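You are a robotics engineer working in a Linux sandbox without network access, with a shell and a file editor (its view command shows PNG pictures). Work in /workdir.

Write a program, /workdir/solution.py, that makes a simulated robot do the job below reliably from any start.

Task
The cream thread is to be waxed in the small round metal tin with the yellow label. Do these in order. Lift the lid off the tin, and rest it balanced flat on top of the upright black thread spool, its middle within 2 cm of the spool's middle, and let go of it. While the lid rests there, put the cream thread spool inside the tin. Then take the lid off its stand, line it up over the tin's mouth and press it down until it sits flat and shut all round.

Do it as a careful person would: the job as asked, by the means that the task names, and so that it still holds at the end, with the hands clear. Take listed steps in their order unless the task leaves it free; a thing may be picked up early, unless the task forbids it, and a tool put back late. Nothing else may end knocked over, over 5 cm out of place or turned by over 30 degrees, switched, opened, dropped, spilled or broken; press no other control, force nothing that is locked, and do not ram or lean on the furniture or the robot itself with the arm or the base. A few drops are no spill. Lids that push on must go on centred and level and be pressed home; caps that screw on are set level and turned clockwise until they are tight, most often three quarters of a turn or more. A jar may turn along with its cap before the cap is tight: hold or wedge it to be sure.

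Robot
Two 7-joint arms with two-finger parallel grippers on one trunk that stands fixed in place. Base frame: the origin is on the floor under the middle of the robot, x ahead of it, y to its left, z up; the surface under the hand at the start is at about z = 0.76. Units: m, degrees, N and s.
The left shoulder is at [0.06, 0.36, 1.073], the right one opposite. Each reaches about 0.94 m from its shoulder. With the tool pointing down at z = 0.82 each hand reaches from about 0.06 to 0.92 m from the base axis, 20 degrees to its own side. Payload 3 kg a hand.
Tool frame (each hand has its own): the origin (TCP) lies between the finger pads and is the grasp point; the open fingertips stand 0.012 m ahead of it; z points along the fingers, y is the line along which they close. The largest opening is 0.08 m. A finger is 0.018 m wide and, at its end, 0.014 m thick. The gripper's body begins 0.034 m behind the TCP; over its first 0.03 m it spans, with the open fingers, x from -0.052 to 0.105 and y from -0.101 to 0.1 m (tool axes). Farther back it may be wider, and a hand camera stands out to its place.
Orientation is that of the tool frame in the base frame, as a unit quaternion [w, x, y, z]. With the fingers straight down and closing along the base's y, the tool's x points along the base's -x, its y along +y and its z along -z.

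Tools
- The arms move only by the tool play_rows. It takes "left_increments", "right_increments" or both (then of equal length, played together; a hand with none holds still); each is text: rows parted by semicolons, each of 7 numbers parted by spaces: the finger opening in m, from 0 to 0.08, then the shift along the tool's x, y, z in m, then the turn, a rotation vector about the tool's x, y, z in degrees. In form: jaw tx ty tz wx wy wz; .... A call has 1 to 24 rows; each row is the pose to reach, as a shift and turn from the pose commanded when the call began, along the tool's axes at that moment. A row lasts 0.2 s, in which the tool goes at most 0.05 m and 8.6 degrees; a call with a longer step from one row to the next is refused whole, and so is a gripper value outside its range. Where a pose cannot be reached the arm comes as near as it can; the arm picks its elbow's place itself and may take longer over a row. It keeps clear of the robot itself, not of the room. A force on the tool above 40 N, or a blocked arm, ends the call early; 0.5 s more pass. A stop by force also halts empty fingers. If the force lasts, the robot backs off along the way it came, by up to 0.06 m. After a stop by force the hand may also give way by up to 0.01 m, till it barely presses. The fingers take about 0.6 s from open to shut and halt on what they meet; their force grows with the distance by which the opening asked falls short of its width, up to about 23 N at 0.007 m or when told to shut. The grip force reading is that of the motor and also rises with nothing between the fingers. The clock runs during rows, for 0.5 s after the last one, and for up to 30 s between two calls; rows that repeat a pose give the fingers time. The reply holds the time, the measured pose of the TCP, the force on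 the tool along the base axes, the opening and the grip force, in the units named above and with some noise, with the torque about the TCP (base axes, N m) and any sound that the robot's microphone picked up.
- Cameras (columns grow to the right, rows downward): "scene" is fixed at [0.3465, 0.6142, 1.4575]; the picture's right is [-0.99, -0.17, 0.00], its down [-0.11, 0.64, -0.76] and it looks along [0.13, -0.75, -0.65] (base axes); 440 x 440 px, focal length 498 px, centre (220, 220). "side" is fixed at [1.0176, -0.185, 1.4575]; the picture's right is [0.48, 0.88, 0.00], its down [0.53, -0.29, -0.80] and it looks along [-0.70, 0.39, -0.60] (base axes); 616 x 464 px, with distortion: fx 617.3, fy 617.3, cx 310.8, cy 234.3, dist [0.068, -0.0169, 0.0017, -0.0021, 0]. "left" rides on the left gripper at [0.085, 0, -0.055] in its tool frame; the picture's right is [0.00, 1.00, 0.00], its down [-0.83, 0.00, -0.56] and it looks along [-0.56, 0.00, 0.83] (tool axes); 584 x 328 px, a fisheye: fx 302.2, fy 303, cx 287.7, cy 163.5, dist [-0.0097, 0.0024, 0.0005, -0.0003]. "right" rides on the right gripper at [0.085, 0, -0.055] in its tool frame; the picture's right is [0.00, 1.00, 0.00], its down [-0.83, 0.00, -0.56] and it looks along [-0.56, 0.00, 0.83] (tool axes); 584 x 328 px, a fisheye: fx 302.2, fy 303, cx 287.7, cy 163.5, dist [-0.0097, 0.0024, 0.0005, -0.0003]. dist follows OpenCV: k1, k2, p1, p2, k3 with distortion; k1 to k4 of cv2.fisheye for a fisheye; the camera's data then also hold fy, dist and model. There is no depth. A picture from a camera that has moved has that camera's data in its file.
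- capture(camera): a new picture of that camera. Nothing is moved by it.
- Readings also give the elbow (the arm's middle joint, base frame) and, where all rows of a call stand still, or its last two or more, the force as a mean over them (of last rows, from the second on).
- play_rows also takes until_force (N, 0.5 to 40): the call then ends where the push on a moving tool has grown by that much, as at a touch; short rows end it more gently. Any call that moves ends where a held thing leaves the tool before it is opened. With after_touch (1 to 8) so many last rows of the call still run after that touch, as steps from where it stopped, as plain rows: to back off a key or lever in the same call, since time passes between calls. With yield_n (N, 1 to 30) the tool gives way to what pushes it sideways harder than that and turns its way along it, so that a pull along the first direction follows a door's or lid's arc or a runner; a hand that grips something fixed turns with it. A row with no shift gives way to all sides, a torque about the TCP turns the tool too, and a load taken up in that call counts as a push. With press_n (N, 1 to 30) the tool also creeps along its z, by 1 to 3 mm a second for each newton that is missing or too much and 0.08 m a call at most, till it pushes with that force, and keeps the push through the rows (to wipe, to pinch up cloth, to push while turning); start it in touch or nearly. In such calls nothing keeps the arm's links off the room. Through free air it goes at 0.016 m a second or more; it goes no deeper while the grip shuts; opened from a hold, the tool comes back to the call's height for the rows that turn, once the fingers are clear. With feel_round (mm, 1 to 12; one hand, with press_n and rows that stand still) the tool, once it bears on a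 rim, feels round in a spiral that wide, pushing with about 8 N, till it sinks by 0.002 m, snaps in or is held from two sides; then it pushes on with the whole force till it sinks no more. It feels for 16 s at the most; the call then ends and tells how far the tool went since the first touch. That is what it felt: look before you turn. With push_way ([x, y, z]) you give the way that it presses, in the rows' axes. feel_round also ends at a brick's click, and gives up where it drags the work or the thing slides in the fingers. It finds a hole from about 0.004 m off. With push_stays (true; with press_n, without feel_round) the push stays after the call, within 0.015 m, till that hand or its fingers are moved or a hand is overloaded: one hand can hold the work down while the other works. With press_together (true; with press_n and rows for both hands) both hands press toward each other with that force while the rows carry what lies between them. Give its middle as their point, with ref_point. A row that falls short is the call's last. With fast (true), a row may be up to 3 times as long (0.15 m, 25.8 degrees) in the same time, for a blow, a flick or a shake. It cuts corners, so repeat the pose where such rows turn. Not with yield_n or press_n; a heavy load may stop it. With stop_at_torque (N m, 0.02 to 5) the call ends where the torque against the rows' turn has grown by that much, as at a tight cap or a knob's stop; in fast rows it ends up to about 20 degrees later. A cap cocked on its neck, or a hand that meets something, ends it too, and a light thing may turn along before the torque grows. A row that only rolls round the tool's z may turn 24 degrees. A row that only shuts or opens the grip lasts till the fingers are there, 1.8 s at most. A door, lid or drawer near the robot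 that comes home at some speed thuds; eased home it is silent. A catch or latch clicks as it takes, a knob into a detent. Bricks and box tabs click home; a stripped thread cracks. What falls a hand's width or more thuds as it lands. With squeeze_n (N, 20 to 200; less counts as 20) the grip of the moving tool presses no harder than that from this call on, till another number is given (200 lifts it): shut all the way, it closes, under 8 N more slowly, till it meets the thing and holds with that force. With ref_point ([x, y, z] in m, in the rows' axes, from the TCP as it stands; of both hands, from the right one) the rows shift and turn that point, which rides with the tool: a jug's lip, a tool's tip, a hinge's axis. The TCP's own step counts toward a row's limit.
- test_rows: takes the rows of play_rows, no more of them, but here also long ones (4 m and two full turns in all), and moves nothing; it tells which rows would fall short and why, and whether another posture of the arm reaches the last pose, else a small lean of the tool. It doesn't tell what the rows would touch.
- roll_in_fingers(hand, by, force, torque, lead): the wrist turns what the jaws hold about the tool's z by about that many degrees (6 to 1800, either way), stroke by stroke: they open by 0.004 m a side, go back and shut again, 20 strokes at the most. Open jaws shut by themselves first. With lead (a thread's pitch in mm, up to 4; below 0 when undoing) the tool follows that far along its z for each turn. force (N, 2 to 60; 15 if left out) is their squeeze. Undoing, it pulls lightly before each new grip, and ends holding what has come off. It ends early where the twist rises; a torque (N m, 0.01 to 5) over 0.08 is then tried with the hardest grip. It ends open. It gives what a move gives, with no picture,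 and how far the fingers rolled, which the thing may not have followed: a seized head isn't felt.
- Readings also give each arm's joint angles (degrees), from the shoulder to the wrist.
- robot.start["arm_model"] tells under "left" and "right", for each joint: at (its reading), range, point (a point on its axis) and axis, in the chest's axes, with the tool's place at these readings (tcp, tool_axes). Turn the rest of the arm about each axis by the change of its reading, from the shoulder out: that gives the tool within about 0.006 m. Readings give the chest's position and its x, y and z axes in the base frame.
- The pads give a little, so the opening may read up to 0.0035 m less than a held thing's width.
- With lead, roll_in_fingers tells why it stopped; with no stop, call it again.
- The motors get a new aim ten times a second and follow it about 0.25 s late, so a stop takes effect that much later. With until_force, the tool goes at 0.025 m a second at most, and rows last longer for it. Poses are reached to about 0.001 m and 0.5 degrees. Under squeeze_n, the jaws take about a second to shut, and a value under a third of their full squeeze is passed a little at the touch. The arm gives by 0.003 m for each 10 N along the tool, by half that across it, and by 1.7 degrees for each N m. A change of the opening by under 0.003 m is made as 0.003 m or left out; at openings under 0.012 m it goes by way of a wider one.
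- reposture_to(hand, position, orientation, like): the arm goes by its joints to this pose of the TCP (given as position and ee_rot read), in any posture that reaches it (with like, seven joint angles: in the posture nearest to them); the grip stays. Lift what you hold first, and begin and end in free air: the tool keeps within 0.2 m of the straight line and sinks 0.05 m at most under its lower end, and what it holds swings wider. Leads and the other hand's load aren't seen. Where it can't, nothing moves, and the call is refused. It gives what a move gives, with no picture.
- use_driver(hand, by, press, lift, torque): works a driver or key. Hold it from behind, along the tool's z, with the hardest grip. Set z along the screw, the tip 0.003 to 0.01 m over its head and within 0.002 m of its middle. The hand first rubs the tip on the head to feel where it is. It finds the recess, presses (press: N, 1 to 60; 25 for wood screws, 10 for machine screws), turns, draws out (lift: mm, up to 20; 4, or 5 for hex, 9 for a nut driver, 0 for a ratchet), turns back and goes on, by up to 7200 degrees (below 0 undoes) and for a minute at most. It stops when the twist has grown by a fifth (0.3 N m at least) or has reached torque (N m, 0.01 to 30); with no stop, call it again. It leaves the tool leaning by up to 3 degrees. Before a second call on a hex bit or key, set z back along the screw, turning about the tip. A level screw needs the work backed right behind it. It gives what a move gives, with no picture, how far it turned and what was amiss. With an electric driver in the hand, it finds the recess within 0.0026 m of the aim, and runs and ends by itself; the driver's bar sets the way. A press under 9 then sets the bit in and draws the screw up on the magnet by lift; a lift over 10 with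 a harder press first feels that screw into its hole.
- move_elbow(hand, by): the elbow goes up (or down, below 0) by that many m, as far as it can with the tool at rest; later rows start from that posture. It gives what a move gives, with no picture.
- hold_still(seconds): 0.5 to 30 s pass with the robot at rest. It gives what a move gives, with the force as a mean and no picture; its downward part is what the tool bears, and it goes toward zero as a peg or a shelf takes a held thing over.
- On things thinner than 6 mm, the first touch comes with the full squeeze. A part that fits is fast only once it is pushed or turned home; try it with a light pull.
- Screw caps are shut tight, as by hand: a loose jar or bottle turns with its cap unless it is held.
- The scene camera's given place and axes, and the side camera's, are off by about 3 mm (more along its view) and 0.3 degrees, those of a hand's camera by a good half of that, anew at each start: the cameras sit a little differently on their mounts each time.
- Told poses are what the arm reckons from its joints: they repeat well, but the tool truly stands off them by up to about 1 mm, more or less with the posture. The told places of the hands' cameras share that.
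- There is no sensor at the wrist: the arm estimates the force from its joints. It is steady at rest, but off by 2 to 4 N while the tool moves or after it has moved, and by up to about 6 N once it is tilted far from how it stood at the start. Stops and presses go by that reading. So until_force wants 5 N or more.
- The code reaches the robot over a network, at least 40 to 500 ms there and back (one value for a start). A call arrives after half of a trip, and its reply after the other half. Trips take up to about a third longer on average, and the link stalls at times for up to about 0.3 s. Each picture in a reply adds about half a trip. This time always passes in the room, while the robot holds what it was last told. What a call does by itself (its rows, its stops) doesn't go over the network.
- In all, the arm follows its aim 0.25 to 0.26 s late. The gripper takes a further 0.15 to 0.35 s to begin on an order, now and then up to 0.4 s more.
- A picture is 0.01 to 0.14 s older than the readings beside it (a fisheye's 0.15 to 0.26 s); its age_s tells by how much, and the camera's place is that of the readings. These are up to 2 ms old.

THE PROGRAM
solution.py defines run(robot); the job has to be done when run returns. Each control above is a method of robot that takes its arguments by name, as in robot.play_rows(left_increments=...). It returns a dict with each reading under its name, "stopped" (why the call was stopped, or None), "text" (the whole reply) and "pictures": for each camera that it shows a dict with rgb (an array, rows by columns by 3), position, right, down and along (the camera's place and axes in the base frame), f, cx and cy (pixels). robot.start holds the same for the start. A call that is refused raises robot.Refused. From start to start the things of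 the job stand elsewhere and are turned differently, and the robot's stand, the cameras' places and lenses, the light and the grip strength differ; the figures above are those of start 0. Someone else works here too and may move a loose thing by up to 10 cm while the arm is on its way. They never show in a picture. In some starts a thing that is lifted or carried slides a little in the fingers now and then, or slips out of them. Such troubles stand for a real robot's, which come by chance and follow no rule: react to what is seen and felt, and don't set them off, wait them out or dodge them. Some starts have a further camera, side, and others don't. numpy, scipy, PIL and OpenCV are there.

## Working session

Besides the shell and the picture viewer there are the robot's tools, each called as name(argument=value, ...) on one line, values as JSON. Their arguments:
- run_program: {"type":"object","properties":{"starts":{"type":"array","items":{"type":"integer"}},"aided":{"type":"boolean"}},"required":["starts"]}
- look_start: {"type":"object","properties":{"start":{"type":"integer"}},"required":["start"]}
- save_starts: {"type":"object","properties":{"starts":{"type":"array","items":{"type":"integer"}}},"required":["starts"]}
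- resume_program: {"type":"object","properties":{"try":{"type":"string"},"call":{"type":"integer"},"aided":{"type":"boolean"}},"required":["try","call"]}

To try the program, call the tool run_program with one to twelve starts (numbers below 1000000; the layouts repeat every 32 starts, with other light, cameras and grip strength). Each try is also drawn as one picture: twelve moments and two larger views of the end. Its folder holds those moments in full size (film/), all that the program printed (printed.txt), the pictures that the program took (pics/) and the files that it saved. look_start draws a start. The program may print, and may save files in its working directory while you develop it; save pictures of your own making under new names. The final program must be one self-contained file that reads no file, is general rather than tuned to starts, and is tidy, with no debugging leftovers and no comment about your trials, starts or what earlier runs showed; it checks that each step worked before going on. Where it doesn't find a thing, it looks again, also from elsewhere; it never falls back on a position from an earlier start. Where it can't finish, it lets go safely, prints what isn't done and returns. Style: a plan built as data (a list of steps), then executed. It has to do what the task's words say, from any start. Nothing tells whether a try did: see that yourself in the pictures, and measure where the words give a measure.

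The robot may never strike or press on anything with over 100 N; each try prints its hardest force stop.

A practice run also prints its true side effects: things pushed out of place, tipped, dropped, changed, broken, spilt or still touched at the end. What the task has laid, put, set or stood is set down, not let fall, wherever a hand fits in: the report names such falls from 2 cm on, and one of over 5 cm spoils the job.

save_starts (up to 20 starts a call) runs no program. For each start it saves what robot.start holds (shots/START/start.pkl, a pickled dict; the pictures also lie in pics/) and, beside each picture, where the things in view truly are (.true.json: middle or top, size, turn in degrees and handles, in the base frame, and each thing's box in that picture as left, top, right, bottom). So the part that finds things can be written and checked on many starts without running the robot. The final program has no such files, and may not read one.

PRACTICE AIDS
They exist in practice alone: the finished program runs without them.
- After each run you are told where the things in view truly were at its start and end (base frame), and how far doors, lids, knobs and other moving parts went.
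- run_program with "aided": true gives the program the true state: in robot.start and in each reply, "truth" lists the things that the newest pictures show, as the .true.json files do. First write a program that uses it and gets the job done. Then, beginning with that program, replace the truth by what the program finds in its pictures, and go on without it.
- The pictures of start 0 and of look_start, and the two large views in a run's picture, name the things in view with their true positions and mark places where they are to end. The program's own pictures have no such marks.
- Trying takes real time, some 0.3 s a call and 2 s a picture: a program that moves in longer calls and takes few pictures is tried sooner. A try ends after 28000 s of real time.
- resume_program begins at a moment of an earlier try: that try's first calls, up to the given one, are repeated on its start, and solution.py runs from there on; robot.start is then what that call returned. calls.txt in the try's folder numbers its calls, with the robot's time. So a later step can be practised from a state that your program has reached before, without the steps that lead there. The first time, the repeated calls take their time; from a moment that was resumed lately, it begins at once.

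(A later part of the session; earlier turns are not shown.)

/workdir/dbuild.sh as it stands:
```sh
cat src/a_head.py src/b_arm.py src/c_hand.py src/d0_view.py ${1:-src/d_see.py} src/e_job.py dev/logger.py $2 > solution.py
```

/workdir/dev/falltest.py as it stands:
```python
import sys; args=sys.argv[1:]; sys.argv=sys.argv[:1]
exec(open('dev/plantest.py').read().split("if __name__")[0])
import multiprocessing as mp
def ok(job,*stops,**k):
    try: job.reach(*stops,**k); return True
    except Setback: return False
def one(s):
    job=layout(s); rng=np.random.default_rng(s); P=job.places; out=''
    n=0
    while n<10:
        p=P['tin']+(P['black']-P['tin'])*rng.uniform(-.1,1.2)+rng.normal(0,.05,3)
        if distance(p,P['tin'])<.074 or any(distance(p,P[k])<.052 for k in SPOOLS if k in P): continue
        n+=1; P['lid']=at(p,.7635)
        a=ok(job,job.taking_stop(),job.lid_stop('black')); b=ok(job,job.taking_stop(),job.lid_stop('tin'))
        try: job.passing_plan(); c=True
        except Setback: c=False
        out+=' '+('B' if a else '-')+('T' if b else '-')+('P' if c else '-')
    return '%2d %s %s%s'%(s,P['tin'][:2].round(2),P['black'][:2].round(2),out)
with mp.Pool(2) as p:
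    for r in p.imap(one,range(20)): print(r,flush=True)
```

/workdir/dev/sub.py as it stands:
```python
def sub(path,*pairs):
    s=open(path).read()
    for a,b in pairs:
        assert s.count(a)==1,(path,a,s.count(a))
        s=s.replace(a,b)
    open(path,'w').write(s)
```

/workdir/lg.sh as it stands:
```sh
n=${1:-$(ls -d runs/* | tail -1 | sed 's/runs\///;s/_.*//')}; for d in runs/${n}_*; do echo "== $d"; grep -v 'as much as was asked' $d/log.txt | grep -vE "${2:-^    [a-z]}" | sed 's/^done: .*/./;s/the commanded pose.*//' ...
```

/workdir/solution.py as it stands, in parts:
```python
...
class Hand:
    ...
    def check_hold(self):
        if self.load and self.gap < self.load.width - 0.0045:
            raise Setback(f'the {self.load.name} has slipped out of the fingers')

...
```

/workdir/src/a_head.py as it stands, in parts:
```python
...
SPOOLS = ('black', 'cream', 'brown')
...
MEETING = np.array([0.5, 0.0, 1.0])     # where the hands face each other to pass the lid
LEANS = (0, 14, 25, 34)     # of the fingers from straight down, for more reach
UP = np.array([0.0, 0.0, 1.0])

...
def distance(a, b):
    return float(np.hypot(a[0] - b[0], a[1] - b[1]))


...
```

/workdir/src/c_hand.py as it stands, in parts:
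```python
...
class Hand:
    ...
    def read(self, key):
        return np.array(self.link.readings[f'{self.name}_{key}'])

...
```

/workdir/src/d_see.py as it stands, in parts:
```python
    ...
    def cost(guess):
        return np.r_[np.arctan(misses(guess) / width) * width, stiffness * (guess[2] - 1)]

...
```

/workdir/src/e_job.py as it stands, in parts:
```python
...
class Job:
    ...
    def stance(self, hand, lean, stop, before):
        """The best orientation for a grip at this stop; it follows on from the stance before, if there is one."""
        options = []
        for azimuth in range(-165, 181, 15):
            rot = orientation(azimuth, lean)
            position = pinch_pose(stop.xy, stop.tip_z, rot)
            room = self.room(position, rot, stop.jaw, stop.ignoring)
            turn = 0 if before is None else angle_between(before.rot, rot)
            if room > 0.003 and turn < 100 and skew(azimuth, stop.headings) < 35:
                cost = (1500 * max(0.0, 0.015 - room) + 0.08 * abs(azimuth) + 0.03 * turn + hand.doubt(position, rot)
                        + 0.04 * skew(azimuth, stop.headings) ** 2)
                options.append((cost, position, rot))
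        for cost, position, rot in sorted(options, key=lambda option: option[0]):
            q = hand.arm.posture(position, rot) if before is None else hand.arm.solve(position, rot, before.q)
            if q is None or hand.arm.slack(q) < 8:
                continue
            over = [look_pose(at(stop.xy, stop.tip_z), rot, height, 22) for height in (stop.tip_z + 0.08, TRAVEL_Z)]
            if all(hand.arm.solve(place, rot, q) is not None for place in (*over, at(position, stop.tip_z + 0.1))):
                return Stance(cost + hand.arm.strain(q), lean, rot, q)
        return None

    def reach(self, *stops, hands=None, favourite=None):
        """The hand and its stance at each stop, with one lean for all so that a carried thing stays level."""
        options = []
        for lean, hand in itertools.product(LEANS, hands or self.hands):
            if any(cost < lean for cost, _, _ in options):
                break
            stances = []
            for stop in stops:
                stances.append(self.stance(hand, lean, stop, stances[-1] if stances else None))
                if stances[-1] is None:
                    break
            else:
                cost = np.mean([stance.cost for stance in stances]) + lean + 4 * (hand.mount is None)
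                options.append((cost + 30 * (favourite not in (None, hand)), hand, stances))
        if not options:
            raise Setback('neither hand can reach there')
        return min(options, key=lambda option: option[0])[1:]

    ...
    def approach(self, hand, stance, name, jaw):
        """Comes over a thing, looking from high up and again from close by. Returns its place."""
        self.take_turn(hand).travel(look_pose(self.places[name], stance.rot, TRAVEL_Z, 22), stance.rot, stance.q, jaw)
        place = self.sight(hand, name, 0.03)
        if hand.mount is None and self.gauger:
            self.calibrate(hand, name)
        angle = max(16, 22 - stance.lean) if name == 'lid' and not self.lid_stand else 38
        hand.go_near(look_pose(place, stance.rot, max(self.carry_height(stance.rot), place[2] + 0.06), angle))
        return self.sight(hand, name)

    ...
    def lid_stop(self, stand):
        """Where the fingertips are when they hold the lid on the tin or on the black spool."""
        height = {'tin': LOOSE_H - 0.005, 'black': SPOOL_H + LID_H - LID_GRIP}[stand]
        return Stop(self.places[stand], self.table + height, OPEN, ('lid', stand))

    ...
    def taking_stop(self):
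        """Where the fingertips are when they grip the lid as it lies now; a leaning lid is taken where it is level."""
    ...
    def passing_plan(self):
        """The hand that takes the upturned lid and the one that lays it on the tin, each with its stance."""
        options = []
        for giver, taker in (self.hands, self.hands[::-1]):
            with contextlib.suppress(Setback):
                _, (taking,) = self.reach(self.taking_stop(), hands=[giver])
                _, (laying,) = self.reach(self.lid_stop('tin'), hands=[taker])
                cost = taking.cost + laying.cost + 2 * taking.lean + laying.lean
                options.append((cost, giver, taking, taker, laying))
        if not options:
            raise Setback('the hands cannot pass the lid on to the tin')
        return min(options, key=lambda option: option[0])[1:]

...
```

```bash
cd /workdir && python - <<'E'
exec(open('dev/sub.py').read())
sub('src/a_head.py',("""LEANS = (0, 14, 25, 34)     # of the fingers from straight down, for more reach
""","""# The fingers' leans from straight down, each with its cost. They give more reach or room; below 0 the camera rises.
LEANS = {0: 0, 14: 14, 25: 25, 34: 34, -14: 55, -25: 60, -34: 70}
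"""))
sub('src/e_job.py',("for azimuth in range(-165, 181, 15):","for azimuth in range(-170, 181, 10):"),
("""            if any(cost < lean for cost, _, _ in options):""","""            if any(cost < LEANS[lean] for cost, _, _ in options):"""),
("""stances]) + lean + 4 * (hand.mount is None)""","""stances]) + LEANS[lean] + 4 * (hand.mount is None)"""),
("""angle = max(16, 22 - stance.lean) if""","""angle = np.clip(22 - stance.lean, 16, 38) if"""),
("""cost = taking.cost + laying.cost + 2 * taking.lean + laying.lean""","""cost = taking.cost + laying.cost + 2 * LEANS[taking.lean] + LEANS[laying.lean]"""))
s=open('dev/falltest.py').read()
s=s.replace("        n+=1; P['lid']","        if min([distance(p,P['tin'])-.072]+[distance(p,P[k])-.05 for k in SPOOLS if k in P])>.02: continue\n        n+=1; P['lid']")
s=s.replace("def ok(job,*stops,**k):\n    try: job.reach(*stops,**k); return True\n    except Setback: return False","def ok(job,*stops,**k):\n    try: return str(job.reach(*stops,**k)[1][0].lean)\n    except Setback: return 'X'")
s=s.replace("""b=ok(job,job.taking_stop(),job.lid_stop('tin'))
        try: job.passing_plan(); c=True
        except Setback: c=False
        out+=' '+('B' if a else '-')+('T' if b else '-')+('P' if c else '-')""","""out+=' '+a+('' if a!='X' else '/'+ok(job,job.taking_stop())+'(%.0f)'%(1000*distance(p,P['tin'])))""")
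s=s.replace("n<10","n<12")
open('dev/falltest.py','w').write(s)
E
time python dev/falltest.py; cat dev/mkinject.py dev/inject.py
```

```text
 0 [0.46 0.02] [0.45 0.14] 0 25 25 0 0 0 -25 25 14 0 14 0
 1 [ 0.38 -0.21] [0.36 0.02] 0 0 25 0 0 14 14 0 0 0 25 0
 2 [ 0.28 -0.11] [0.45 0.16] 14 0 14 0 0 25 0 14 0 0 0 25
 3 [ 0.37 -0.03] [0.49 0.13] 0 0 25 0 14 0 0 25 25 25 0 0
 4 [0.44 0.01] [0.65 0.17] 14 25 25 0 0 25 14 0 0 25 0 14
 5 [ 0.42 -0.1 ] [0.37 0.05] 0 25 14 0 0 14 0 0 0 0 25 25
 6 [0.41 0.07] [0.37 0.26] 0 0 0 14 0 0 0 14 25 0 0 0
 7 [ 0.44 -0.07] [0.41 0.16] 14 0 0 0 14 14 14 0 0 25 0 0
 8 [ 0.36 -0.01] [0.43 0.22] 14 14 14 0 25 0 0 25 25 14 0 0
 9 [0.43 0.  ] [0.37 0.18] 0 0 0 0 0 25 0 25 25 0 0 14
10 [ 0.31 -0.06] [0.36 0.16] 0 14 25 0 0 25 25 0 14 14 25 25
11 [ 0.37 -0.05] [0.44 0.16] 0 0 25 0 0 14 14 0 25 0 0 14
12 [0.29 0.01] [0.5  0.14] 0 0 14 0 0 14 0 25 25 25 -25 0
13 [ 0.32 -0.1 ] [0.42 0.2 ] 0 0 0 0 25 0 -34 14 14 0 0 0
14 [ 0.44 -0.07] [0.45 0.27] 0 25 0 0 0 0 25 25 14 0 14 0
15 [ 0.66 -0.18] [0.8  0.28] 25 14 25 25 0 0 -34 0 0 0 25 X/25(83)
16 [ 0.55 -0.18] [0.57 0.18] 0 0 0 0 14 0 0 14 0 0 14 0
17 [ 0.36 -0.15] [0.36 0.2 ] 0 14 0 14 0 14 0 0 0 0 0 0
18 [ 0.42 -0.07] [0.39 0.09] 0 0 0 0 0 0 0 0 0 25 0 14
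19 [ 0.7  -0.08] [0.85 0.08] 14 25 -34 14 14 14 X/X(74) X/X(190) 14 X/X(189) 14 X/X(283)
import sys,glob,json
T={}
for s in range(20):
    for f in sorted(glob.glob(f'shots/{s}/**/*.true.json',recursive=True)):
        t=json.load(open(f)); t=t if isinstance(t,list) else t['things']
        for x in t:
            if x['name']=='small wax polish tin': T[s]=x['centre'][:2]
s=open('dev/inject.py').read().replace('TINS={}','TINS=%r'%T).replace('FAULTS={}','FAULTS='+sys.argv[1])
open('/tmp/inject.py','w').write(s); print(T)

TINS={}
FAULTS={}
_run=run
def run(robot):
    global LEANS
    tin=[t for t in robot.start['truth'] if t['name']=='small wax polish tin'][0]['centre']
    layout=min(TINS,key=lambda k:distance(TINS[k],tin)); fault=FAULTS.get(layout,('none',)); print('FAULT',layout,fault)
    if fault[0]=='lean': LEANS=tuple(l for l in LEANS if l>=fault[1])
    if fault[0]=='drop':
        _,name,where,share,tilt=fault; state={'done':False}; go=Hand.go
        def bad(self,position=None,rot=None,**k):
            if not state['done'] and self.load and self.load.name==name and _sys._getframe(1).f_code.co_name==where and distance(position,self.position)>0.02:
                state['done']=True; r0=self.rot
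                self.move(self.position+share*(position-self.position),r0@Rotation.from_euler('y',tilt,degrees=True).as_matrix())
                self.move(jaw=min(.08,self.gap+.012),dwell=2); self.move(rot=r0); self.move(jaw=0.0,dwell=1); print('DROPPED')
            return go(self,position,rot,**k)
        Hand.go=bad
    if fault[0]=='edge':
        _,where,stand,off,az=fault; state={'done':False}; take=Job.take_lid
        def bad(job,target):
            h,l=take(job,target)
            if not state['done'] and target==where:
                state['done']=True; p=job.places[stand]+off*heading(az)-h.rot@h.load.offset
                h.go(at(p,h.position[2])); h.move(jaw=.08,dwell=3); h.move(jaw=0.0,dwell=3)
                r=h.link.call('capture',camera='scene'); t=[t for t in r['truth'] if t['name']=='lid']
                print('DROPPED',[(x['centre'],x['tilt']) for x in t]); h.check_hold()
            return h,l
        Job.take_lid=bad
    _run(robot)
real	0m49.583s
user	1m33.434s
sys	0m0.133s
```

```bash
cd /workdir && python - <<'E'
exec(open('dev/sub.py').read())
sub('dev/inject.py',("LEANS=tuple(l for l in LEANS if l>=fault[1])","LEANS={l:c for l,c in LEANS.items() if l>=fault[1]}"),
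("_,where,stand,off,az=fault;","_,where,stand,off,az=fault[:5]; ALL=dict(LEANS);"),
("""            h,l=take(job,target)
""","""            h,l=take(job,target); LEANS.update(ALL)
"""),
("""; h.check_hold()
""","""
                if len(fault)>5: LEANS.clear(); LEANS[fault[5]]=0
                h.check_hold()
"""),("h,l=take(job,target); LEANS.update(ALL)","h,l=take(job,target); LEANS.clear(); LEANS.update(ALL)"))
E
python dev/mkinject.py "{0:('edge','black','tin',.076,180),1:('edge','black','tin',.091,80),2:('edge','tin','tin',.076,90),3:('edge','black','tin',.078,0,-25),4:('edge','tin','black',.054,-90,-34),5:('edge','black','black',.036,-45),7:('edge','tin','black',.035,135),15:('edge','black','tin',.08,45),19:('edge','black','tin',.11,7),8:('edge','black','tin',.078,-90,-14),11:('edge','black','tin',.063,90),12:('edge','black','tin',.058,30)}" >/dev/null && sh dbuild.sh src/d_see.py /tmp/inject.py && python -c "import ast;ast.parse(open('solution.py').read())"
```

```text
(no output)
```

run_program(starts=[0,1,2,3,4,5,7,8,11,12,15,19], aided=true)

```text
start 0: the program ran to its end; ended at 303 s after 240 calls; force stops 0; side effects: none; picture: runs/041_start0/film.png
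truly, at the start (base frame, m): small wax polish tin middle [0.462, 0.019, 0.795], turned -79.0 degrees; lid middle [0.462, 0.019, 0.833], turned -79.0 degrees; thread spool middle [0.451, 0.139, 0.781], turned 149.0 degrees; thread spool middle [0.457, -0.058, 0.781], turned -164.0 degrees; vice jaw middle [0.62, -0.318, 0.815], slid to 0.0 (shut 0.0, open 0.012); vice screw middle [0.62, -0.397, 0.812], turned to 0.0 degrees (shut 0.0, open 1440.0); sanding disc middle [0.832, -0.25, 0.835], turned to 0.0 degrees (shut 0.0, open 360.0); barred wing feather middle [0.669, 0.336, 0.764], turned -21.0 degrees; waste quill stub middle [0.586, -0.178, 0.766], turned -81.0 degrees; wooden stirring stick middle [0.695, -0.215, 0.761], turned -98.0 degrees; tin scrap dish middle [0.58, -0.17, 0.772], turned -90.0 degrees; white goose feather middle [0.68, 0.154, 0.77], turned -1.0 degrees; waste quill stub middle [0.598, -0.162, 0.766], turned -69.0 degrees; waste quill stub middle [0.562, -0.178, 0.766], turned -105.0 degrees; waste quill stub middle [0.574, -0.162, 0.766], turned -93.0 degrees; speckled pheasant feather middle [0.691, 0.347, 0.763], turned -11.0 degrees
truly, at the end (base frame, m): small wax polish tin middle [0.462, 0.017, 0.795], turned -79.0 degrees; lid middle [0.462, 0.017, 0.833], turned -128.0 degrees; thread spool middle [0.451, 0.139, 0.781], turned 149.0 degrees; thread spool middle [0.464, 0.018, 0.785], turned -74.0 degrees; thread spool middle [0.39, 0.35, 0.781], turned -90.0 degrees; vice screw middle [0.62, -0.397, 0.812], turned to 0.0 degrees (shut 0.0, open 1440.0); dark grey feather middle [0.582, 0.44, 0.763], turned 65.0 degrees; thick quill rail middle [0.631, 0.485, 0.762], turned -112.0 degrees; vice jaw middle [0.62, -0.318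, 0.815], slid to 0.0 (shut 0.0, open 0.012); small spotted feather middle [0.66, 0.475, 0.763], turned 6.0 degrees; pencil middle [0.625, 0.725, 0.764], turned 3.0 degrees; straight long quill middle [0.68, 0.452, 0.763], turned 2.0 degrees; pointed clear quill tube middle [0.69, 0.518, 0.762], turned -92.0 degrees
truly, parts that move: vice jaw slides from 0 (shut) to 12 (open) mm: 0 at the start, 0 to 0 on the way, 0 at the end; vice screw turns from 0 (shut) to 1440 (open) degrees: 0 at the start, 0 to 0 on the way, 0 at the end; sanding disc turns from 0 (shut) to 360 (open) degrees: 0 at the start, 0 to 0 on the way, 0 at the end

start 1: the program ran to its end; ended at 350 s after 227 calls; force stops 0; side effects: none; picture: runs/041_start1/film.png
truly, at the start (base frame, m): small wax polish tin middle [0.38, -0.211, 0.795], turned -99.0 degrees; lid middle [0.38, -0.211, 0.833], turned -99.0 degrees; thread spool middle [0.357, 0.024, 0.781], turned 55.0 degrees; thread spool middle [0.45, -0.117, 0.781], turned 77.0 degrees; vice screw middle [0.57, -0.497, 0.812], turned to 0.0 degrees (shut 0.0, open 1440.0); vice jaw middle [0.57, -0.418, 0.815], slid to 0.0 (shut 0.0, open 0.012); thread spool middle [0.34, 0.25, 0.781], turned -90.0 degrees; white soaking dish middle [0.545, -0.13, 0.78], turned -90.0 degrees; long feather tray middle [0.63, 0.015, 0.77], turned -90.0 degrees; barred tail feather middle [0.634, 0.013, 0.77], turned 0.0 degrees; white goose feather middle [0.63, 0.054, 0.77], turned -1.0 degrees; black-tipped feather middle [0.638, -0.026, 0.769], turned 1.0 degrees; barred wing feather middle [0.619, 0.236, 0.764], turned -21.0 degrees
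truly, at the end (base frame, m): small wax polish tin middle [0.38, -0.212, 0.795], turned -99.0 degrees; lid middle [0.38, -0.212, 0.833], turned -109.0 degrees; thread spool middle [0.357, 0.024, 0.781], turned 55.0 degrees; thread spool middle [0.38, -0.212, 0.785], turned 77.0 degrees; vice screw middle [0.57, -0.497, 0.812], turned to 0.0 degrees (shut 0.0, open 1440.0); vice jaw middle [0.57, -0.418, 0.815], slid to 0.0 (shut 0.0, open 0.012); pencil middle [0.575, 0.625, 0.764], turned 3.0 degrees; dark grey feather middle [0.532, 0.34, 0.763], turned 65.0 degrees; plywood gluing jig middle [0.545, 0.735, 0.765], turned -90.0 degrees; thick quill rail middle [0.581, 0.385, 0.762], turned -112.0 degrees; thread spool middle [0.34, 0.25, 0.781], turned -90.0 degrees; waste quill stub middle [0.512, -0.278, 0.766], turned -105.0 degrees; small spotted feather middle [0.61, 0.375, 0.763], turned 6.0 degrees; waste quill stub middle [0.536, -0.278, 0.766], turned -81.0 degrees; tin scrap dish middle [0.53, -0.27, 0.772], turned -90.0 degrees; curved long quill middle [0.65, 0.391, 0.762], turned -4.0 degrees
truly, parts that move: vice screw turns from 0 (shut) to 1440 (open) degrees: 0 at the start, 0 to 0 on the way, 0 at the end; vice jaw slides from 0 (shut) to 12 (open) mm: 0 at the start, 0 to 0 on the way, 0 at the end; sanding disc turns from 0 (shut) to 360 (open) degrees: 0 at the start, 0 to 0 on the way, 0 at the end

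start 2: the program ran to its end; ended at 324 s after 242 calls; force stops 0; side effects: none; picture: runs/041_start2/film.png
truly, at the start (base frame, m): small wax polish tin middle [0.277, -0.112, 0.795], turned -89.0 degrees; lid middle [0.277, -0.112, 0.833], turned -89.0 degrees; thread spool middle [0.451, 0.163, 0.781], turned 136.0 degrees; thread spool middle [0.382, -0.312, 0.781], turned 102.0 degrees; white goose feather middle [0.63, 0.054, 0.77], turned -1.0 degrees; vice jaw middle [0.57, -0.418, 0.815], slid to 0.0 (shut 0.0, open 0.012); barred tail feather middle [0.634, 0.013, 0.77], turned 0.0 degrees; long feather tray middle [0.63, 0.015, 0.77], turned -90.0 degrees; barred wing feather middle [0.619, 0.236, 0.764], turned -21.0 degrees; black-tipped feather middle [0.638, -0.026, 0.769], turned 1.0 degrees; vice screw middle [0.57, -0.497, 0.812], turned to 0.0 degrees (shut 0.0, open 1440.0); speckled pheasant feather middle [0.641, 0.247, 0.763], turned -11.0 degrees; small pointed feather middle [0.707, 0.229, 0.761], turned -127.0 degrees; tan downy feather middle [0.645, 0.262, 0.764], turned -12.0 degrees; small mottled feather middle [0.69, 0.252, 0.76], turned 26.0 degrees; grey goose feather middle [0.677, 0.261, 0.762], turned 39.0 degrees
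truly, at the end (base frame, m): small wax polish tin middle [0.278, -0.113, 0.795], turned -89.0 degrees; lid middle [0.278, -0.113, 0.833], turned -108.0 degrees; thread spool middle [0.451, 0.163, 0.781], turned 137.0 degrees; thread spool middle [0.277, -0.111, 0.785], turned 101.0 degrees; vice screw middle [0.57, -0.497, 0.812], turned to 0.0 degrees (shut 0.0, open 1440.0); vice jaw middle [0.57, -0.418, 0.815], slid to 0.0 (shut 0.0, open 0.012); pencil middle [0.575, 0.625, 0.764], turned 3.0 degrees; dark grey feather middle [0.532, 0.34, 0.763], turned 65.0 degrees; plywood gluing jig middle [0.545, 0.735, 0.765], turned -90.0 degrees; thick quill rail middle [0.581, 0.385, 0.762], turned -112.0 degrees; thread spool middle [0.34, 0.25, 0.781], turned -90.0 degrees; small spotted feather middle [0.61, 0.375, 0.763], turned 6.0 degrees; waste quill stub middle [0.536, -0.278, 0.766], turned -81.0 degrees; tin scrap dish middle [0.53, -0.27, 0.772], turned -90.0 degrees; curved long quill middle [0.65, 0.391, 0.762], turned -4.0 degrees; straight long quill middle [0.63, 0.352, 0.763], turned 2.0 degrees
truly, parts that move: vice jaw slides from 0 (shut) to 12 (open) mm: 0 at the start, 0 to 0 on the way, 0 at the end; vice screw turns from 0 (shut) to 1440 (open) degrees: 0 at the start, 0 to 0 on the way, 0 at the end; sanding disc turns from 0 (shut) to 360 (open) degrees: 0 at the start, 0 to 0 on the way, 0 at the end

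start 3: the program ran to its end; ended at 266 s after 219 calls; force stops 0; side effects: none; picture: runs/041_start3/film.png
truly, at the start (base frame, m): small wax polish tin middle [0.373, -0.031, 0.795], turned 86.0 degrees; lid middle [0.373, -0.031, 0.833], turned 86.0 degrees; thread spool middle [0.489, 0.133, 0.781], turned -133.0 degrees; thread spool middle [0.468, -0.15, 0.781], turned 6.0 degrees; barred wing feather middle [0.669, 0.286, 0.764], turned -21.0 degrees; speckled pheasant feather middle [0.691, 0.297, 0.763], turned -11.0 degrees; tan downy feather middle [0.696, 0.312, 0.764], turned -12.0 degrees; grey goose feather middle [0.727, 0.311, 0.762], turned 39.0 degrees; white goose feather middle [0.68, 0.104, 0.77], turned -1.0 degrees; small pointed feather middle [0.758, 0.279, 0.761], turned -127.0 degrees; small mottled feather middle [0.74, 0.302, 0.76], turned 26.0 degrees; grey down feather middle [0.747, 0.322, 0.764], turned -51.0 degrees; small rust feather middle [0.759, 0.299, 0.76], turned -41.0 degrees; vice jaw middle [0.62, -0.368, 0.815], slid to 0.0 (shut 0.0, open 0.012); short quill rail middle [0.707, 0.38, 0.762], turned -92.0 degrees; barred tail feather middle [0.684, 0.063, 0.77], turned 0.0 degrees
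truly, at the end (base frame, m): small wax polish tin middle [0.374, -0.031, 0.795], turned 87.0 degrees; lid middle [0.374, -0.031, 0.833], turned 98.0 degrees; thread spool middle [0.489, 0.133, 0.781], turned -133.0 degrees; thread spool middle [0.373, -0.03, 0.785], turned -34.0 degrees; vice screw middle [0.62, -0.447, 0.812], turned to 0.0 degrees (shut 0.0, open 1440.0); thread spool middle [0.39, 0.3, 0.781], turned -90.0 degrees; vice jaw middle [0.62, -0.368, 0.815], slid to 0.0 (shut 0.0, open 0.012); dark grey feather middle [0.583, 0.39, 0.763], turned 65.0 degrees; small spotted feather middle [0.66, 0.425, 0.763], turned 6.0 degrees
truly, parts that move: vice jaw slides from 0 (shut) to 12 (open) mm: 0 at the start, 0 to 0 on the way, 0 at the end; vice screw turns from 0 (shut) to 1440 (open) degrees: 0 at the start, 0 to 0 on the way, 0 at the end

start 4: the program ran to its end; ended at 358 s after 275 calls; force stops 0; side effects: none; picture: runs/041_start4/film.png
truly, at the start (base frame, m): small wax polish tin middle [0.44, 0.01, 0.795], turned -179.0 degrees; lid middle [0.44, 0.01, 0.833], turned -179.0 degrees; thread spool middle [0.654, 0.167, 0.781], turned -104.0 degrees; thread spool middle [0.562, -0.132, 0.781], turned -9.0 degrees; thread spool middle [0.54, 0.3, 0.781], turned -90.0 degrees; dark grey feather middle [0.733, 0.39, 0.763], turned 65.0 degrees; barred wing feather middle [0.819, 0.286, 0.764], turned -21.0 degrees; tin scrap dish middle [0.73, -0.22, 0.772], turned -90.0 degrees; white soaking dish middle [0.745, -0.08, 0.78], turned -90.0 degrees; tan downy feather middle [0.846, 0.312, 0.764], turned -12.0 degrees; speckled pheasant feather middle [0.841, 0.297, 0.763], turned -11.0 degrees;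 thick quill rail middle [0.781, 0.435, 0.762], turned -112.0 degrees; straight long quill middle [0.83, 0.402, 0.763], turned 2.0 degrees; grey goose feather middle [0.877, 0.311, 0.762], turned 39.0 degrees; small spotted feather middle [0.81, 0.425, 0.763], turned 6.0 degrees; short quill rail middle [0.857, 0.38, 0.762], turned -92.0 degrees
truly, at the end (base frame, m): small wax polish tin middle [0.44, 0.009, 0.795], turned -179.0 degrees; lid middle [0.44, 0.009, 0.833], turned -121.0 degrees; thread spool middle [0.654, 0.167, 0.781], turned -104.0 degrees; thread spool middle [0.439, 0.008, 0.785], turned -9.0 degrees; thread spool middle [0.54, 0.3, 0.781], turned -90.0 degrees
truly, parts that move: vice jaw slides from 0 (shut) to 12 (open) mm: 0 at the start, 0 to 0 on the way, 0 at the end; vice screw turns from 0 (shut) to 1440 (open) degrees: 0 at the start, 0 to 0 on the way, 0 at the end

start 5: the program ran to its end; ended at 368 s after 271 calls; force stops 0; side effects: none; picture: runs/041_start5/film.png
truly, at the start (base frame, m): small wax polish tin middle [0.419, -0.105, 0.795], turned -47.0 degrees; lid middle [0.419, -0.105, 0.833], turned -47.0 degrees; thread spool middle [0.368, 0.053, 0.781], turned -98.0 degrees; thread spool middle [0.409, -0.239, 0.781], turned -76.0 degrees; vice jaw middle [0.57, -0.418, 0.815], slid to 0.0 (shut 0.0, open 0.012); barred wing feather middle [0.619, 0.236, 0.764], turned -21.0 degrees; white goose feather middle [0.63, 0.054, 0.77], turned -1.0 degrees; vice screw middle [0.57, -0.497, 0.812], turned to 0.0 degrees (shut 0.0, open 1440.0); speckled pheasant feather middle [0.641, 0.247, 0.763], turned -11.0 degrees; waste quill stub middle [0.512, -0.278, 0.766], turned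 -105.0 degrees; tan downy feather middle [0.645, 0.262, 0.764], turned -12.0 degrees; tin scrap dish middle [0.53, -0.27, 0.772], turned -90.0 degrees; waste quill stub middle [0.536, -0.278, 0.766], turned -81.0 degrees; waste quill stub middle [0.524, -0.262, 0.766], turned -93.0 degrees; grey goose feather middle [0.677, 0.261, 0.762], turned 39.0 degrees; barred tail feather middle [0.634, 0.013, 0.77], turned 0.0 degrees
truly, at the end (base frame, m): small wax polish tin middle [0.419, -0.105, 0.795], turned -47.0 degrees; lid middle [0.419, -0.105, 0.833], turned -12.0 degrees; thread spool middle [0.367, 0.054, 0.781], turned -98.0 degrees; thread spool middle [0.419, -0.104, 0.785], turned -66.0 degrees; vice screw middle [0.57, -0.497, 0.812], turned to 0.0 degrees (shut 0.0, open 1440.0); vice jaw middle [0.57, -0.418, 0.815], slid to 0.0 (shut 0.0, open 0.012); dark grey feather middle [0.532, 0.34, 0.763], turned 65.0 degrees; thick quill rail middle [0.581, 0.385, 0.762], turned -112.0 degrees; small spotted feather middle [0.61, 0.375, 0.763], turned 6.0 degrees; waste quill stub middle [0.536, -0.278, 0.766], turned -81.0 degrees; tin scrap dish middle [0.53, -0.27, 0.772], turned -90.0 degrees; curved long quill middle [0.65, 0.391, 0.762], turned -4.0 degrees; straight long quill middle [0.63, 0.352, 0.763], turned 2.0 degrees
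truly, parts that move: vice jaw slides from 0 (shut) to 12 (open) mm: 0 at the start, 0 to 0 on the way, 0 at the end; vice screw turns from 0 (shut) to 1440 (open) degrees: 0 at the start, 0 to 0 on the way, 0 at the end

start 7: the program ran to its end; ended at 427 s after 284 calls; force stops 0; side effects: none; picture: runs/041_start7/film.png
truly, at the start (base frame, m): small wax polish tin middle [0.437, -0.074, 0.795], turned -6.0 degrees; lid middle [0.437, -0.074, 0.833], turned -6.0 degrees; thread spool middle [0.413, 0.157, 0.781], turned -46.0 degrees; thread spool middle [0.388, -0.264, 0.781], turned 2.0 degrees; vice jaw middle [0.57, -0.368, 0.815], slid to 0.0 (shut 0.0, open 0.012); vice screw middle [0.57, -0.447, 0.812], turned to 0.0 degrees (shut 0.0, open 1440.0); sanding disc middle [0.782, -0.3, 0.835], turned to 0.0 degrees (shut 0.0, open 360.0); wooden stirring stick middle [0.645, -0.265, 0.761], turned -98.0 degrees; waste quill stub middle [0.536, -0.228, 0.766], turned -81.0 degrees; tin scrap dish middle [0.53, -0.22, 0.772], turned -90.0 degrees; waste quill stub middle [0.548, -0.212, 0.766], turned -69.0 degrees; waste quill stub middle [0.512, -0.228, 0.766], turned -105.0 degrees; waste quill stub middle [0.524, -0.212, 0.766], turned -93.0 degrees; sanding block middle [0.655, -0.16, 0.776], turned -80.0 degrees; white goose feather middle [0.63, 0.104, 0.77], turned -1.0 degrees; barred wing feather middle [0.619, 0.286, 0.764], turned -21.0 degrees
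truly, at the end (base frame, m): small wax polish tin middle [0.437, -0.074, 0.795], turned -4.0 degrees; lid middle [0.437, -0.074, 0.833], turned 47.0 degrees; thread spool middle [0.412, 0.156, 0.781], turned -45.0 degrees; thread spool middle [0.438, -0.074, 0.785], turned 4.0 degrees; vice screw middle [0.57, -0.447, 0.812], turned to 0.0 degrees (shut 0.0, open 1440.0); vice jaw middle [0.57, -0.368, 0.815], slid to 0.0 (shut 0.0, open 0.012); dark grey feather middle [0.533, 0.39, 0.763], turned 65.0 degrees; thread spool middle [0.34, 0.3, 0.781], turned -90.0 degrees; thick quill rail middle [0.581, 0.435, 0.762], turned -112.0 degrees; small spotted feather middle [0.61, 0.425, 0.763], turned 6.0 degrees; pointed clear quill tube middle [0.64, 0.468, 0.762], turned -92.0 degrees; straight long quill middle [0.63, 0.402, 0.763], turned 2.0 degrees; curved long quill middle [0.65, 0.441, 0.762], turned -4.0 degrees; plywood gluing jig middle [0.545, 0.785, 0.765], turned -90.0 degrees; thin clear quill tube middle [0.642, 0.399, 0.761], turned -54.0 degrees
truly, parts that move: vice jaw slides from 0 (shut) to 12 (open) mm: 0 at the start, 0 to 0 on the way, 0 at the end; vice screw turns from 0 (shut) to 1440 (open) degrees: 0 at the start, 0 to 0 on the way, 0 at the end; sanding disc turns from 0 (shut) to 360 (open) degrees: 0 at the start, 0 to 0 on the way, 0 at the end

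start 8: the program ran to its end; ended at 189 s after 141 calls; force stops 0; side effects: wax tin/cap was dropped, not set down; picture: runs/041_start8/film.png
truly, at the start (base frame, m): small wax polish tin middle [0.36, -0.011, 0.795], turned -163.0 degrees; lid middle [0.36, -0.011, 0.833], turned -163.0 degrees; thread spool middle [0.428, 0.218, 0.781], turned -17.0 degrees; thread spool middle [0.466, -0.179, 0.781], turned 106.0 degrees; vice jaw middle [0.62, -0.368, 0.815], slid to 0.0 (shut 0.0, open 0.012); white goose feather middle [0.68, 0.104, 0.77], turned -1.0 degrees; barred wing feather middle [0.669, 0.286, 0.764], turned -21.0 degrees; tin scrap dish middle [0.58, -0.22, 0.772], turned -90.0 degrees; waste quill stub middle [0.586, -0.228, 0.766], turned -81.0 degrees; waste quill stub middle [0.574, -0.212, 0.766], turned -93.0 degrees; waste quill stub middle [0.598, -0.212, 0.766], turned -69.0 degrees; waste quill stub middle [0.562, -0.228, 0.766], turned -105.0 degrees; barred tail feather middle [0.684, 0.063, 0.77], turned 0.0 degrees; long feather tray middle [0.68, 0.065, 0.77], turned -90.0 degrees; speckled pheasant feather middle [0.691, 0.297, 0.763], turned -11.0 degrees; tan downy feather middle [0.696, 0.312, 0.764], turned -12.0 degrees
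truly, at the end (base frame, m): small wax polish tin middle [0.36, -0.011, 0.795], turned -163.0 degrees; lid middle [0.36, -0.088, 0.762], turned -163.0 degrees; thread spool middle [0.428, 0.218, 0.781], turned -17.0 degrees; thread spool middle [0.466, -0.179, 0.781], turned 106.0 degrees; vice screw middle [0.62, -0.447, 0.812], turned to 0.0 degrees (shut 0.0, open 1440.0); thread spool middle [0.39, 0.3, 0.781], turned -90.0 degrees; vice jaw middle [0.62, -0.368, 0.815], slid to 0.0 (shut 0.0, open 0.012); dark grey feather middle [0.583, 0.39, 0.763], turned 65.0 degrees; thick quill rail middle [0.631, 0.435, 0.762], turned -112.0 degrees; pencil middle [0.625, 0.675, 0.764], turned 3.0 degrees; small spotted feather middle [0.66, 0.425, 0.763], turned 6.0 degrees; pointed clear quill tube middle [0.69, 0.468, 0.762], turned -92.0 degrees
truly, parts that move: vice jaw slides from 0 (shut) to 12 (open) mm: 0 at the start, 0 to 0 on the way, 0 at the end; vice screw turns from 0 (shut) to 1440 (open) degrees: 0 at the start, 0 to 0 on the way, 0 at the end

start 11: the program ran to its end; ended at 410 s after 282 calls; force stops 0; side effects: none; picture: runs/041_start11/film.png
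truly, at the start (base frame, m): small wax polish tin middle [0.367, -0.051, 0.795], turned 26.0 degrees; lid middle [0.367, -0.051, 0.833], turned 26.0 degrees; thread spool middle [0.436, 0.161, 0.781], turned -132.0 degrees; thread spool middle [0.373, -0.181, 0.781], turned -119.0 degrees; vice jaw middle [0.57, -0.418, 0.815], slid to 0.0 (shut 0.0, open 0.012); tin scrap dish middle [0.53, -0.27, 0.772], turned -90.0 degrees; waste quill stub middle [0.536, -0.278, 0.766], turned -81.0 degrees; waste quill stub middle [0.512, -0.278, 0.766], turned -105.0 degrees; waste quill stub middle [0.524, -0.262, 0.766], turned -93.0 degrees; waste quill stub middle [0.548, -0.262, 0.766], turned -69.0 degrees; vice screw middle [0.57, -0.497, 0.812], turned to 0.0 degrees (shut 0.0, open 1440.0); wooden stirring stick middle [0.645, -0.315, 0.761], turned -98.0 degrees; sanding block middle [0.655, -0.21, 0.776], turned -80.0 degrees; sanding disc middle [0.782, -0.35, 0.835], turned to 0.0 degrees (shut 0.0, open 360.0); white soaking dish middle [0.545, -0.13, 0.78], turned -90.0 degrees; barred wing feather middle [0.619, 0.236, 0.764], turned -21.0 degrees
truly, at the end (base frame, m): small wax polish tin middle [0.367, -0.051, 0.795], turned 25.0 degrees; lid middle [0.367, -0.051, 0.833], turned 116.0 degrees; thread spool middle [0.436, 0.161, 0.781], turned -132.0 degrees; thread spool middle [0.366, -0.052, 0.785], turned -39.0 degrees; vice screw middle [0.57, -0.497, 0.812], turned to 0.0 degrees (shut 0.0, open 1440.0); vice jaw middle [0.57, -0.418, 0.815], slid to 0.0 (shut 0.0, open 0.012); dark grey feather middle [0.532, 0.34, 0.763], turned 65.0 degrees; thick quill rail middle [0.581, 0.385, 0.762], turned -112.0 degrees; thread spool middle [0.34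, 0.25, 0.781], turned -90.0 degrees; waste quill stub middle [0.512, -0.278, 0.766], turned -105.0 degrees; small spotted feather middle [0.61, 0.375, 0.763], turned 6.0 degrees; waste quill stub middle [0.536, -0.278, 0.766], turned -81.0 degrees; tin scrap dish middle [0.53, -0.27, 0.772], turned -90.0 degrees; curved long quill middle [0.65, 0.391, 0.762], turned -4.0 degrees; straight long quill middle [0.63, 0.352, 0.763], turned 2.0 degrees; waste quill stub middle [0.524, -0.262, 0.766], turned -93.0 degrees
truly, parts that move: vice jaw slides from 0 (shut) to 12 (open) mm: 0 at the start, 0 to 0 on the way, 0 at the end; vice screw turns from 0 (shut) to 1440 (open) degrees: 0 at the start, 0 to 0 on the way, 0 at the end; sanding disc turns from 0 (shut) to 360 (open) degrees: 0 at the start, 0 to 0 on the way, 0 at the end

start 12: the program ran to its end; ended at 385 s after 281 calls; force stops 0; side effects: none; picture: runs/041_start12/film.png
truly, at the start (base frame, m): small wax polish tin middle [0.292, 0.008, 0.795], turned 70.0 degrees; lid middle [0.292, 0.008, 0.833], turned 70.0 degrees; thread spool middle [0.497, 0.14, 0.781], turned 160.0 degrees; thread spool middle [0.441, 0.039, 0.781], turned -150.0 degrees; vice jaw middle [0.62, -0.318, 0.815], slid to 0.0 (shut 0.0, open 0.012); sanding disc middle [0.832, -0.25, 0.835], turned to 0.0 degrees (shut 0.0, open 360.0); wooden stirring stick middle [0.695, -0.215, 0.761], turned -98.0 degrees; waste quill stub middle [0.598, -0.162, 0.766], turned -69.0 degrees; waste quill stub middle [0.586, -0.178, 0.766], turned -81.0 degrees; tin scrap dish middle [0.58, -0.17, 0.772], turned -90.0 degrees; sanding block middle [0.705, -0.11, 0.776], turned -80.0 degrees; waste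 quill stub middle [0.574, -0.162, 0.766], turned -93.0 degrees; waste quill stub middle [0.562, -0.178, 0.766], turned -105.0 degrees; vice screw middle [0.62, -0.397, 0.812], turned to 0.0 degrees (shut 0.0, open 1440.0); thread spool middle [0.39, 0.35, 0.781], turned -90.0 degrees; white soaking dish middle [0.595, -0.03, 0.78], turned -90.0 degrees
truly, at the end (base frame, m): small wax polish tin middle [0.291, 0.007, 0.795], turned 70.0 degrees; lid middle [0.291, 0.007, 0.833], turned -53.0 degrees; thread spool middle [0.497, 0.14, 0.781], turned 160.0 degrees; thread spool middle [0.292, 0.006, 0.785], turned 169.0 degrees; thread spool middle [0.39, 0.35, 0.781], turned -90.0 degrees; vice screw middle [0.62, -0.397, 0.812], turned to 0.0 degrees (shut 0.0, open 1440.0); dark grey feather middle [0.583, 0.44, 0.763], turned 65.0 degrees; thick quill rail middle [0.631, 0.485, 0.762], turned -112.0 degrees; vice jaw middle [0.62, -0.318, 0.815], slid to 0.0 (shut 0.0, open 0.012); small spotted feather middle [0.66, 0.475, 0.763], turned 6.0 degrees; pencil middle [0.625, 0.725, 0.764], turned 3.0 degrees; straight long quill middle [0.68, 0.452, 0.763], turned 2.0 degrees; pointed clear quill tube middle [0.69, 0.518, 0.762], turned -92.0 degrees
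truly, parts that move: vice jaw slides from 0 (shut) to 12 (open) mm: 0 at the start, 0 to 0 on the way, 0 at the end; sanding disc turns from 0 (shut) to 360 (open) degrees: 0 at the start, 0 to 0 on the way, 0 at the end; vice screw turns from 0 (shut) to 1440 (open) degrees: 0 at the start, 0 to 0 on the way, 0 at the end

start 15: the program ran to its end; ended at 378 s after 278 calls; force stops 0; side effects: none; picture: runs/041_start15/film.png
truly, at the start (base frame, m): small wax polish tin middle [0.659, -0.178, 0.795], turned 31.0 degrees; lid middle [0.659, -0.178, 0.833], turned 31.0 degrees; thread spool middle [0.805, 0.276, 0.781], turned 41.0 degrees; thread spool middle [0.778, -0.007, 0.781], turned 6.0 degrees; thread spool middle [0.69, 0.35, 0.781], turned -90.0 degrees
truly, at the end (base frame, m): small wax polish tin middle [0.658, -0.177, 0.795], turned 31.0 degrees; lid middle [0.658, -0.177, 0.833], turned 84.0 degrees; thread spool middle [0.805, 0.276, 0.781], turned 42.0 degrees; thread spool middle [0.658, -0.178, 0.785], turned 6.0 degrees
truly, parts that move: vice jaw slides from 0 (shut) to 12 (open) mm: 0 at the start, 0 to 0 on the way, 0 at the end; vice screw turns from 0 (shut) to 1440 (open) degrees: 0 at the start, 0 to 0 on the way, 0 at the end; sanding disc turns from 0 (shut) to 360 (open) degrees: 0 at the start, 0 to 0 on the way, 0 at the end

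start 19: the program ran to its end; ended at 294 s after 231 calls; force stops 0; side effects: none; picture: runs/041_start19/film.png
truly, at the start (base frame, m): small wax polish tin middle [0.704, -0.08, 0.795], turned 155.0 degrees; lid middle [0.704, -0.08, 0.833], turned 155.0 degrees; thread spool middle [0.847, 0.085, 0.781], turned 163.0 degrees; thread spool middle [0.823, -0.131, 0.781], turned -143.0 degrees; thread spool middle [0.79, 0.25, 0.781], turned -90.0 degrees
truly, at the end (base frame, m): small wax polish tin middle [0.704, -0.081, 0.795], turned 154.0 degrees; lid middle [0.85, 0.033, 0.762], turned -157.0 degrees; thread spool middle [0.848, 0.088, 0.781], turned 164.0 degrees; thread spool middle [0.705, -0.081, 0.785], turned -134.0 degrees
truly, parts that move: vice jaw slides from 0 (shut) to 12 (open) mm: 0 at the start, 0 to 0 on the way, 0 at the end
```

```bash
cd /workdir; sh lg.sh 041 2>&1 | tail -80; ls
```

```text
== runs/041_start0
FAULT 0 ('edge', 'black', 'tin', 0.076, 180) . . THUD move DROPPED [([0.384, 0.018, 0.762], 0)] rest the lid on the black spool: the lid has slipped out of the fingers . . . . . 

== runs/041_start1
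FAULT 1 ('edge', 'black', 'tin', 0.091, 80) . . THUD move DROPPED [([0.395, -0.122, 0.762], 0)] rest the lid on the black spool: the lid has slipped out of the fingers . . . . . 

== runs/041_start11
FAULT 11 ('edge', 'black', 'tin', 0.063, 90) . . DROPPED [([0.368, 0.072, 0.762], 180)] rest the lid on the black spool: the lid has slipped out of the fingers rest the lid on the black spool: the lid lies off centre . . . . . 

== runs/041_start12
FAULT 12 ('edge', 'black', 'tin', 0.058, 30) . . DROPPED [([0.418, 0.086, 0.762], 180)] rest the lid on the black spool: the lid has slipped out of the fingers rest the lid on the black spool: the lid lies off centre . . . . . 

== runs/041_start15
FAULT 15 ('edge', 'black', 'tin', 0.08, 45) . . THUD move DROPPED [([0.712, -0.119, 0.762], 0)] rest the lid on the black spool: the lid has slipped out of the fingers . . lay the lid on the tin: the lid lies off centre . . . 

== runs/041_start19
FAULT 19 ('edge', 'black', 'tin', 0.11, 7) . . rest the lid on the black spool: the left hand fell short of its place . put the cream spool in the tin: the cream has moved . STOP stopped in row 1 (left hand): the held thing left the tool; lay the lid on the tin: the lid has slipped out of the fingers lay the lid on the tin: neither hand can reach there lay the lid on the tin: neither hand can reach there lay the lid on the tin: neither hand can reach there lay the lid on the tin: neither hand can reach there lay the lid on the tin: neither hand can reach there lay the lid on the tin: neither hand can reach there lay the lid on the tin: neither hand can reach there not done: lay the lid on the tin; press the lid shut; take the hands away 

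== runs/041_start2
FAULT 2 ('edge', 'tin', 'tin', 0.076, 90) . . . . THUD move DROPPED [([0.277, -0.036, 0.762], 0)] lay the lid on the tin: the lid has slipped out of the fingers . . . 

== runs/041_start3
FAULT 3 ('edge', 'black', 'tin', 0.078, 0, -25) . . THUD move DROPPED [([0.45, -0.031, 0.762], 0)] rest the lid on the black spool: the lid has slipped out of the fingers . . . . . 

== runs/041_start4
FAULT 4 ('edge', 'tin', 'black', 0.054, -90, -34) . . . . THUD move DROPPED [([0.654, 0.114, 0.762], 0)] lay the lid on the tin: the lid has slipped out of the fingers . . . 

== runs/041_start5
FAULT 5 ('edge', 'black', 'black', 0.036, -45) . . DROPPED [([0.384, 0.039, 0.791], 61)] rest the lid on the black spool: the lid has slipped out of the fingers . . . . . 

== runs/041_start7
FAULT 7 ('edge', 'tin', 'black', 0.035, 135) . . . . DROPPED [([0.398, 0.173, 0.791], 59)] lay the lid on the tin: the lid has slipped out of the fingers STOP stopped in row 3 (right hand): the held thing left the tool; lay the lid on the tin: the lid has slipped out of the fingers . . . 

== runs/041_start8
FAULT 8 ('edge', 'black', 'tin', 0.078, -90, -14) . . THUD move DROPPED [([0.36, -0.088, 0.762], 0)] rest the lid on the black spool: the lid has slipped out of the fingers rest the lid on the black spool: neither hand can reach there rest the lid on the black spool: neither hand can reach there rest the lid on the black spool: neither hand can reach there rest the lid on the black spool: neither hand can reach there rest the lid on the black spool: neither hand can reach there rest the lid on the black spool: neither hand can reach there rest the lid on the black spool: neither hand can reach there not done: rest the lid on the black spool; put the cream spool in the tin; lay the lid on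 the tin; press the lid shut; take the hands away 

dbuild.sh
dev
last.sh
lg.sh
m.png
m2.png
mont.py
pics
recs.py
res.sh
runs
shots
show.sh
solution.py
src
src_034
src_036
src_038
start0
tab.py
xb.sh
```

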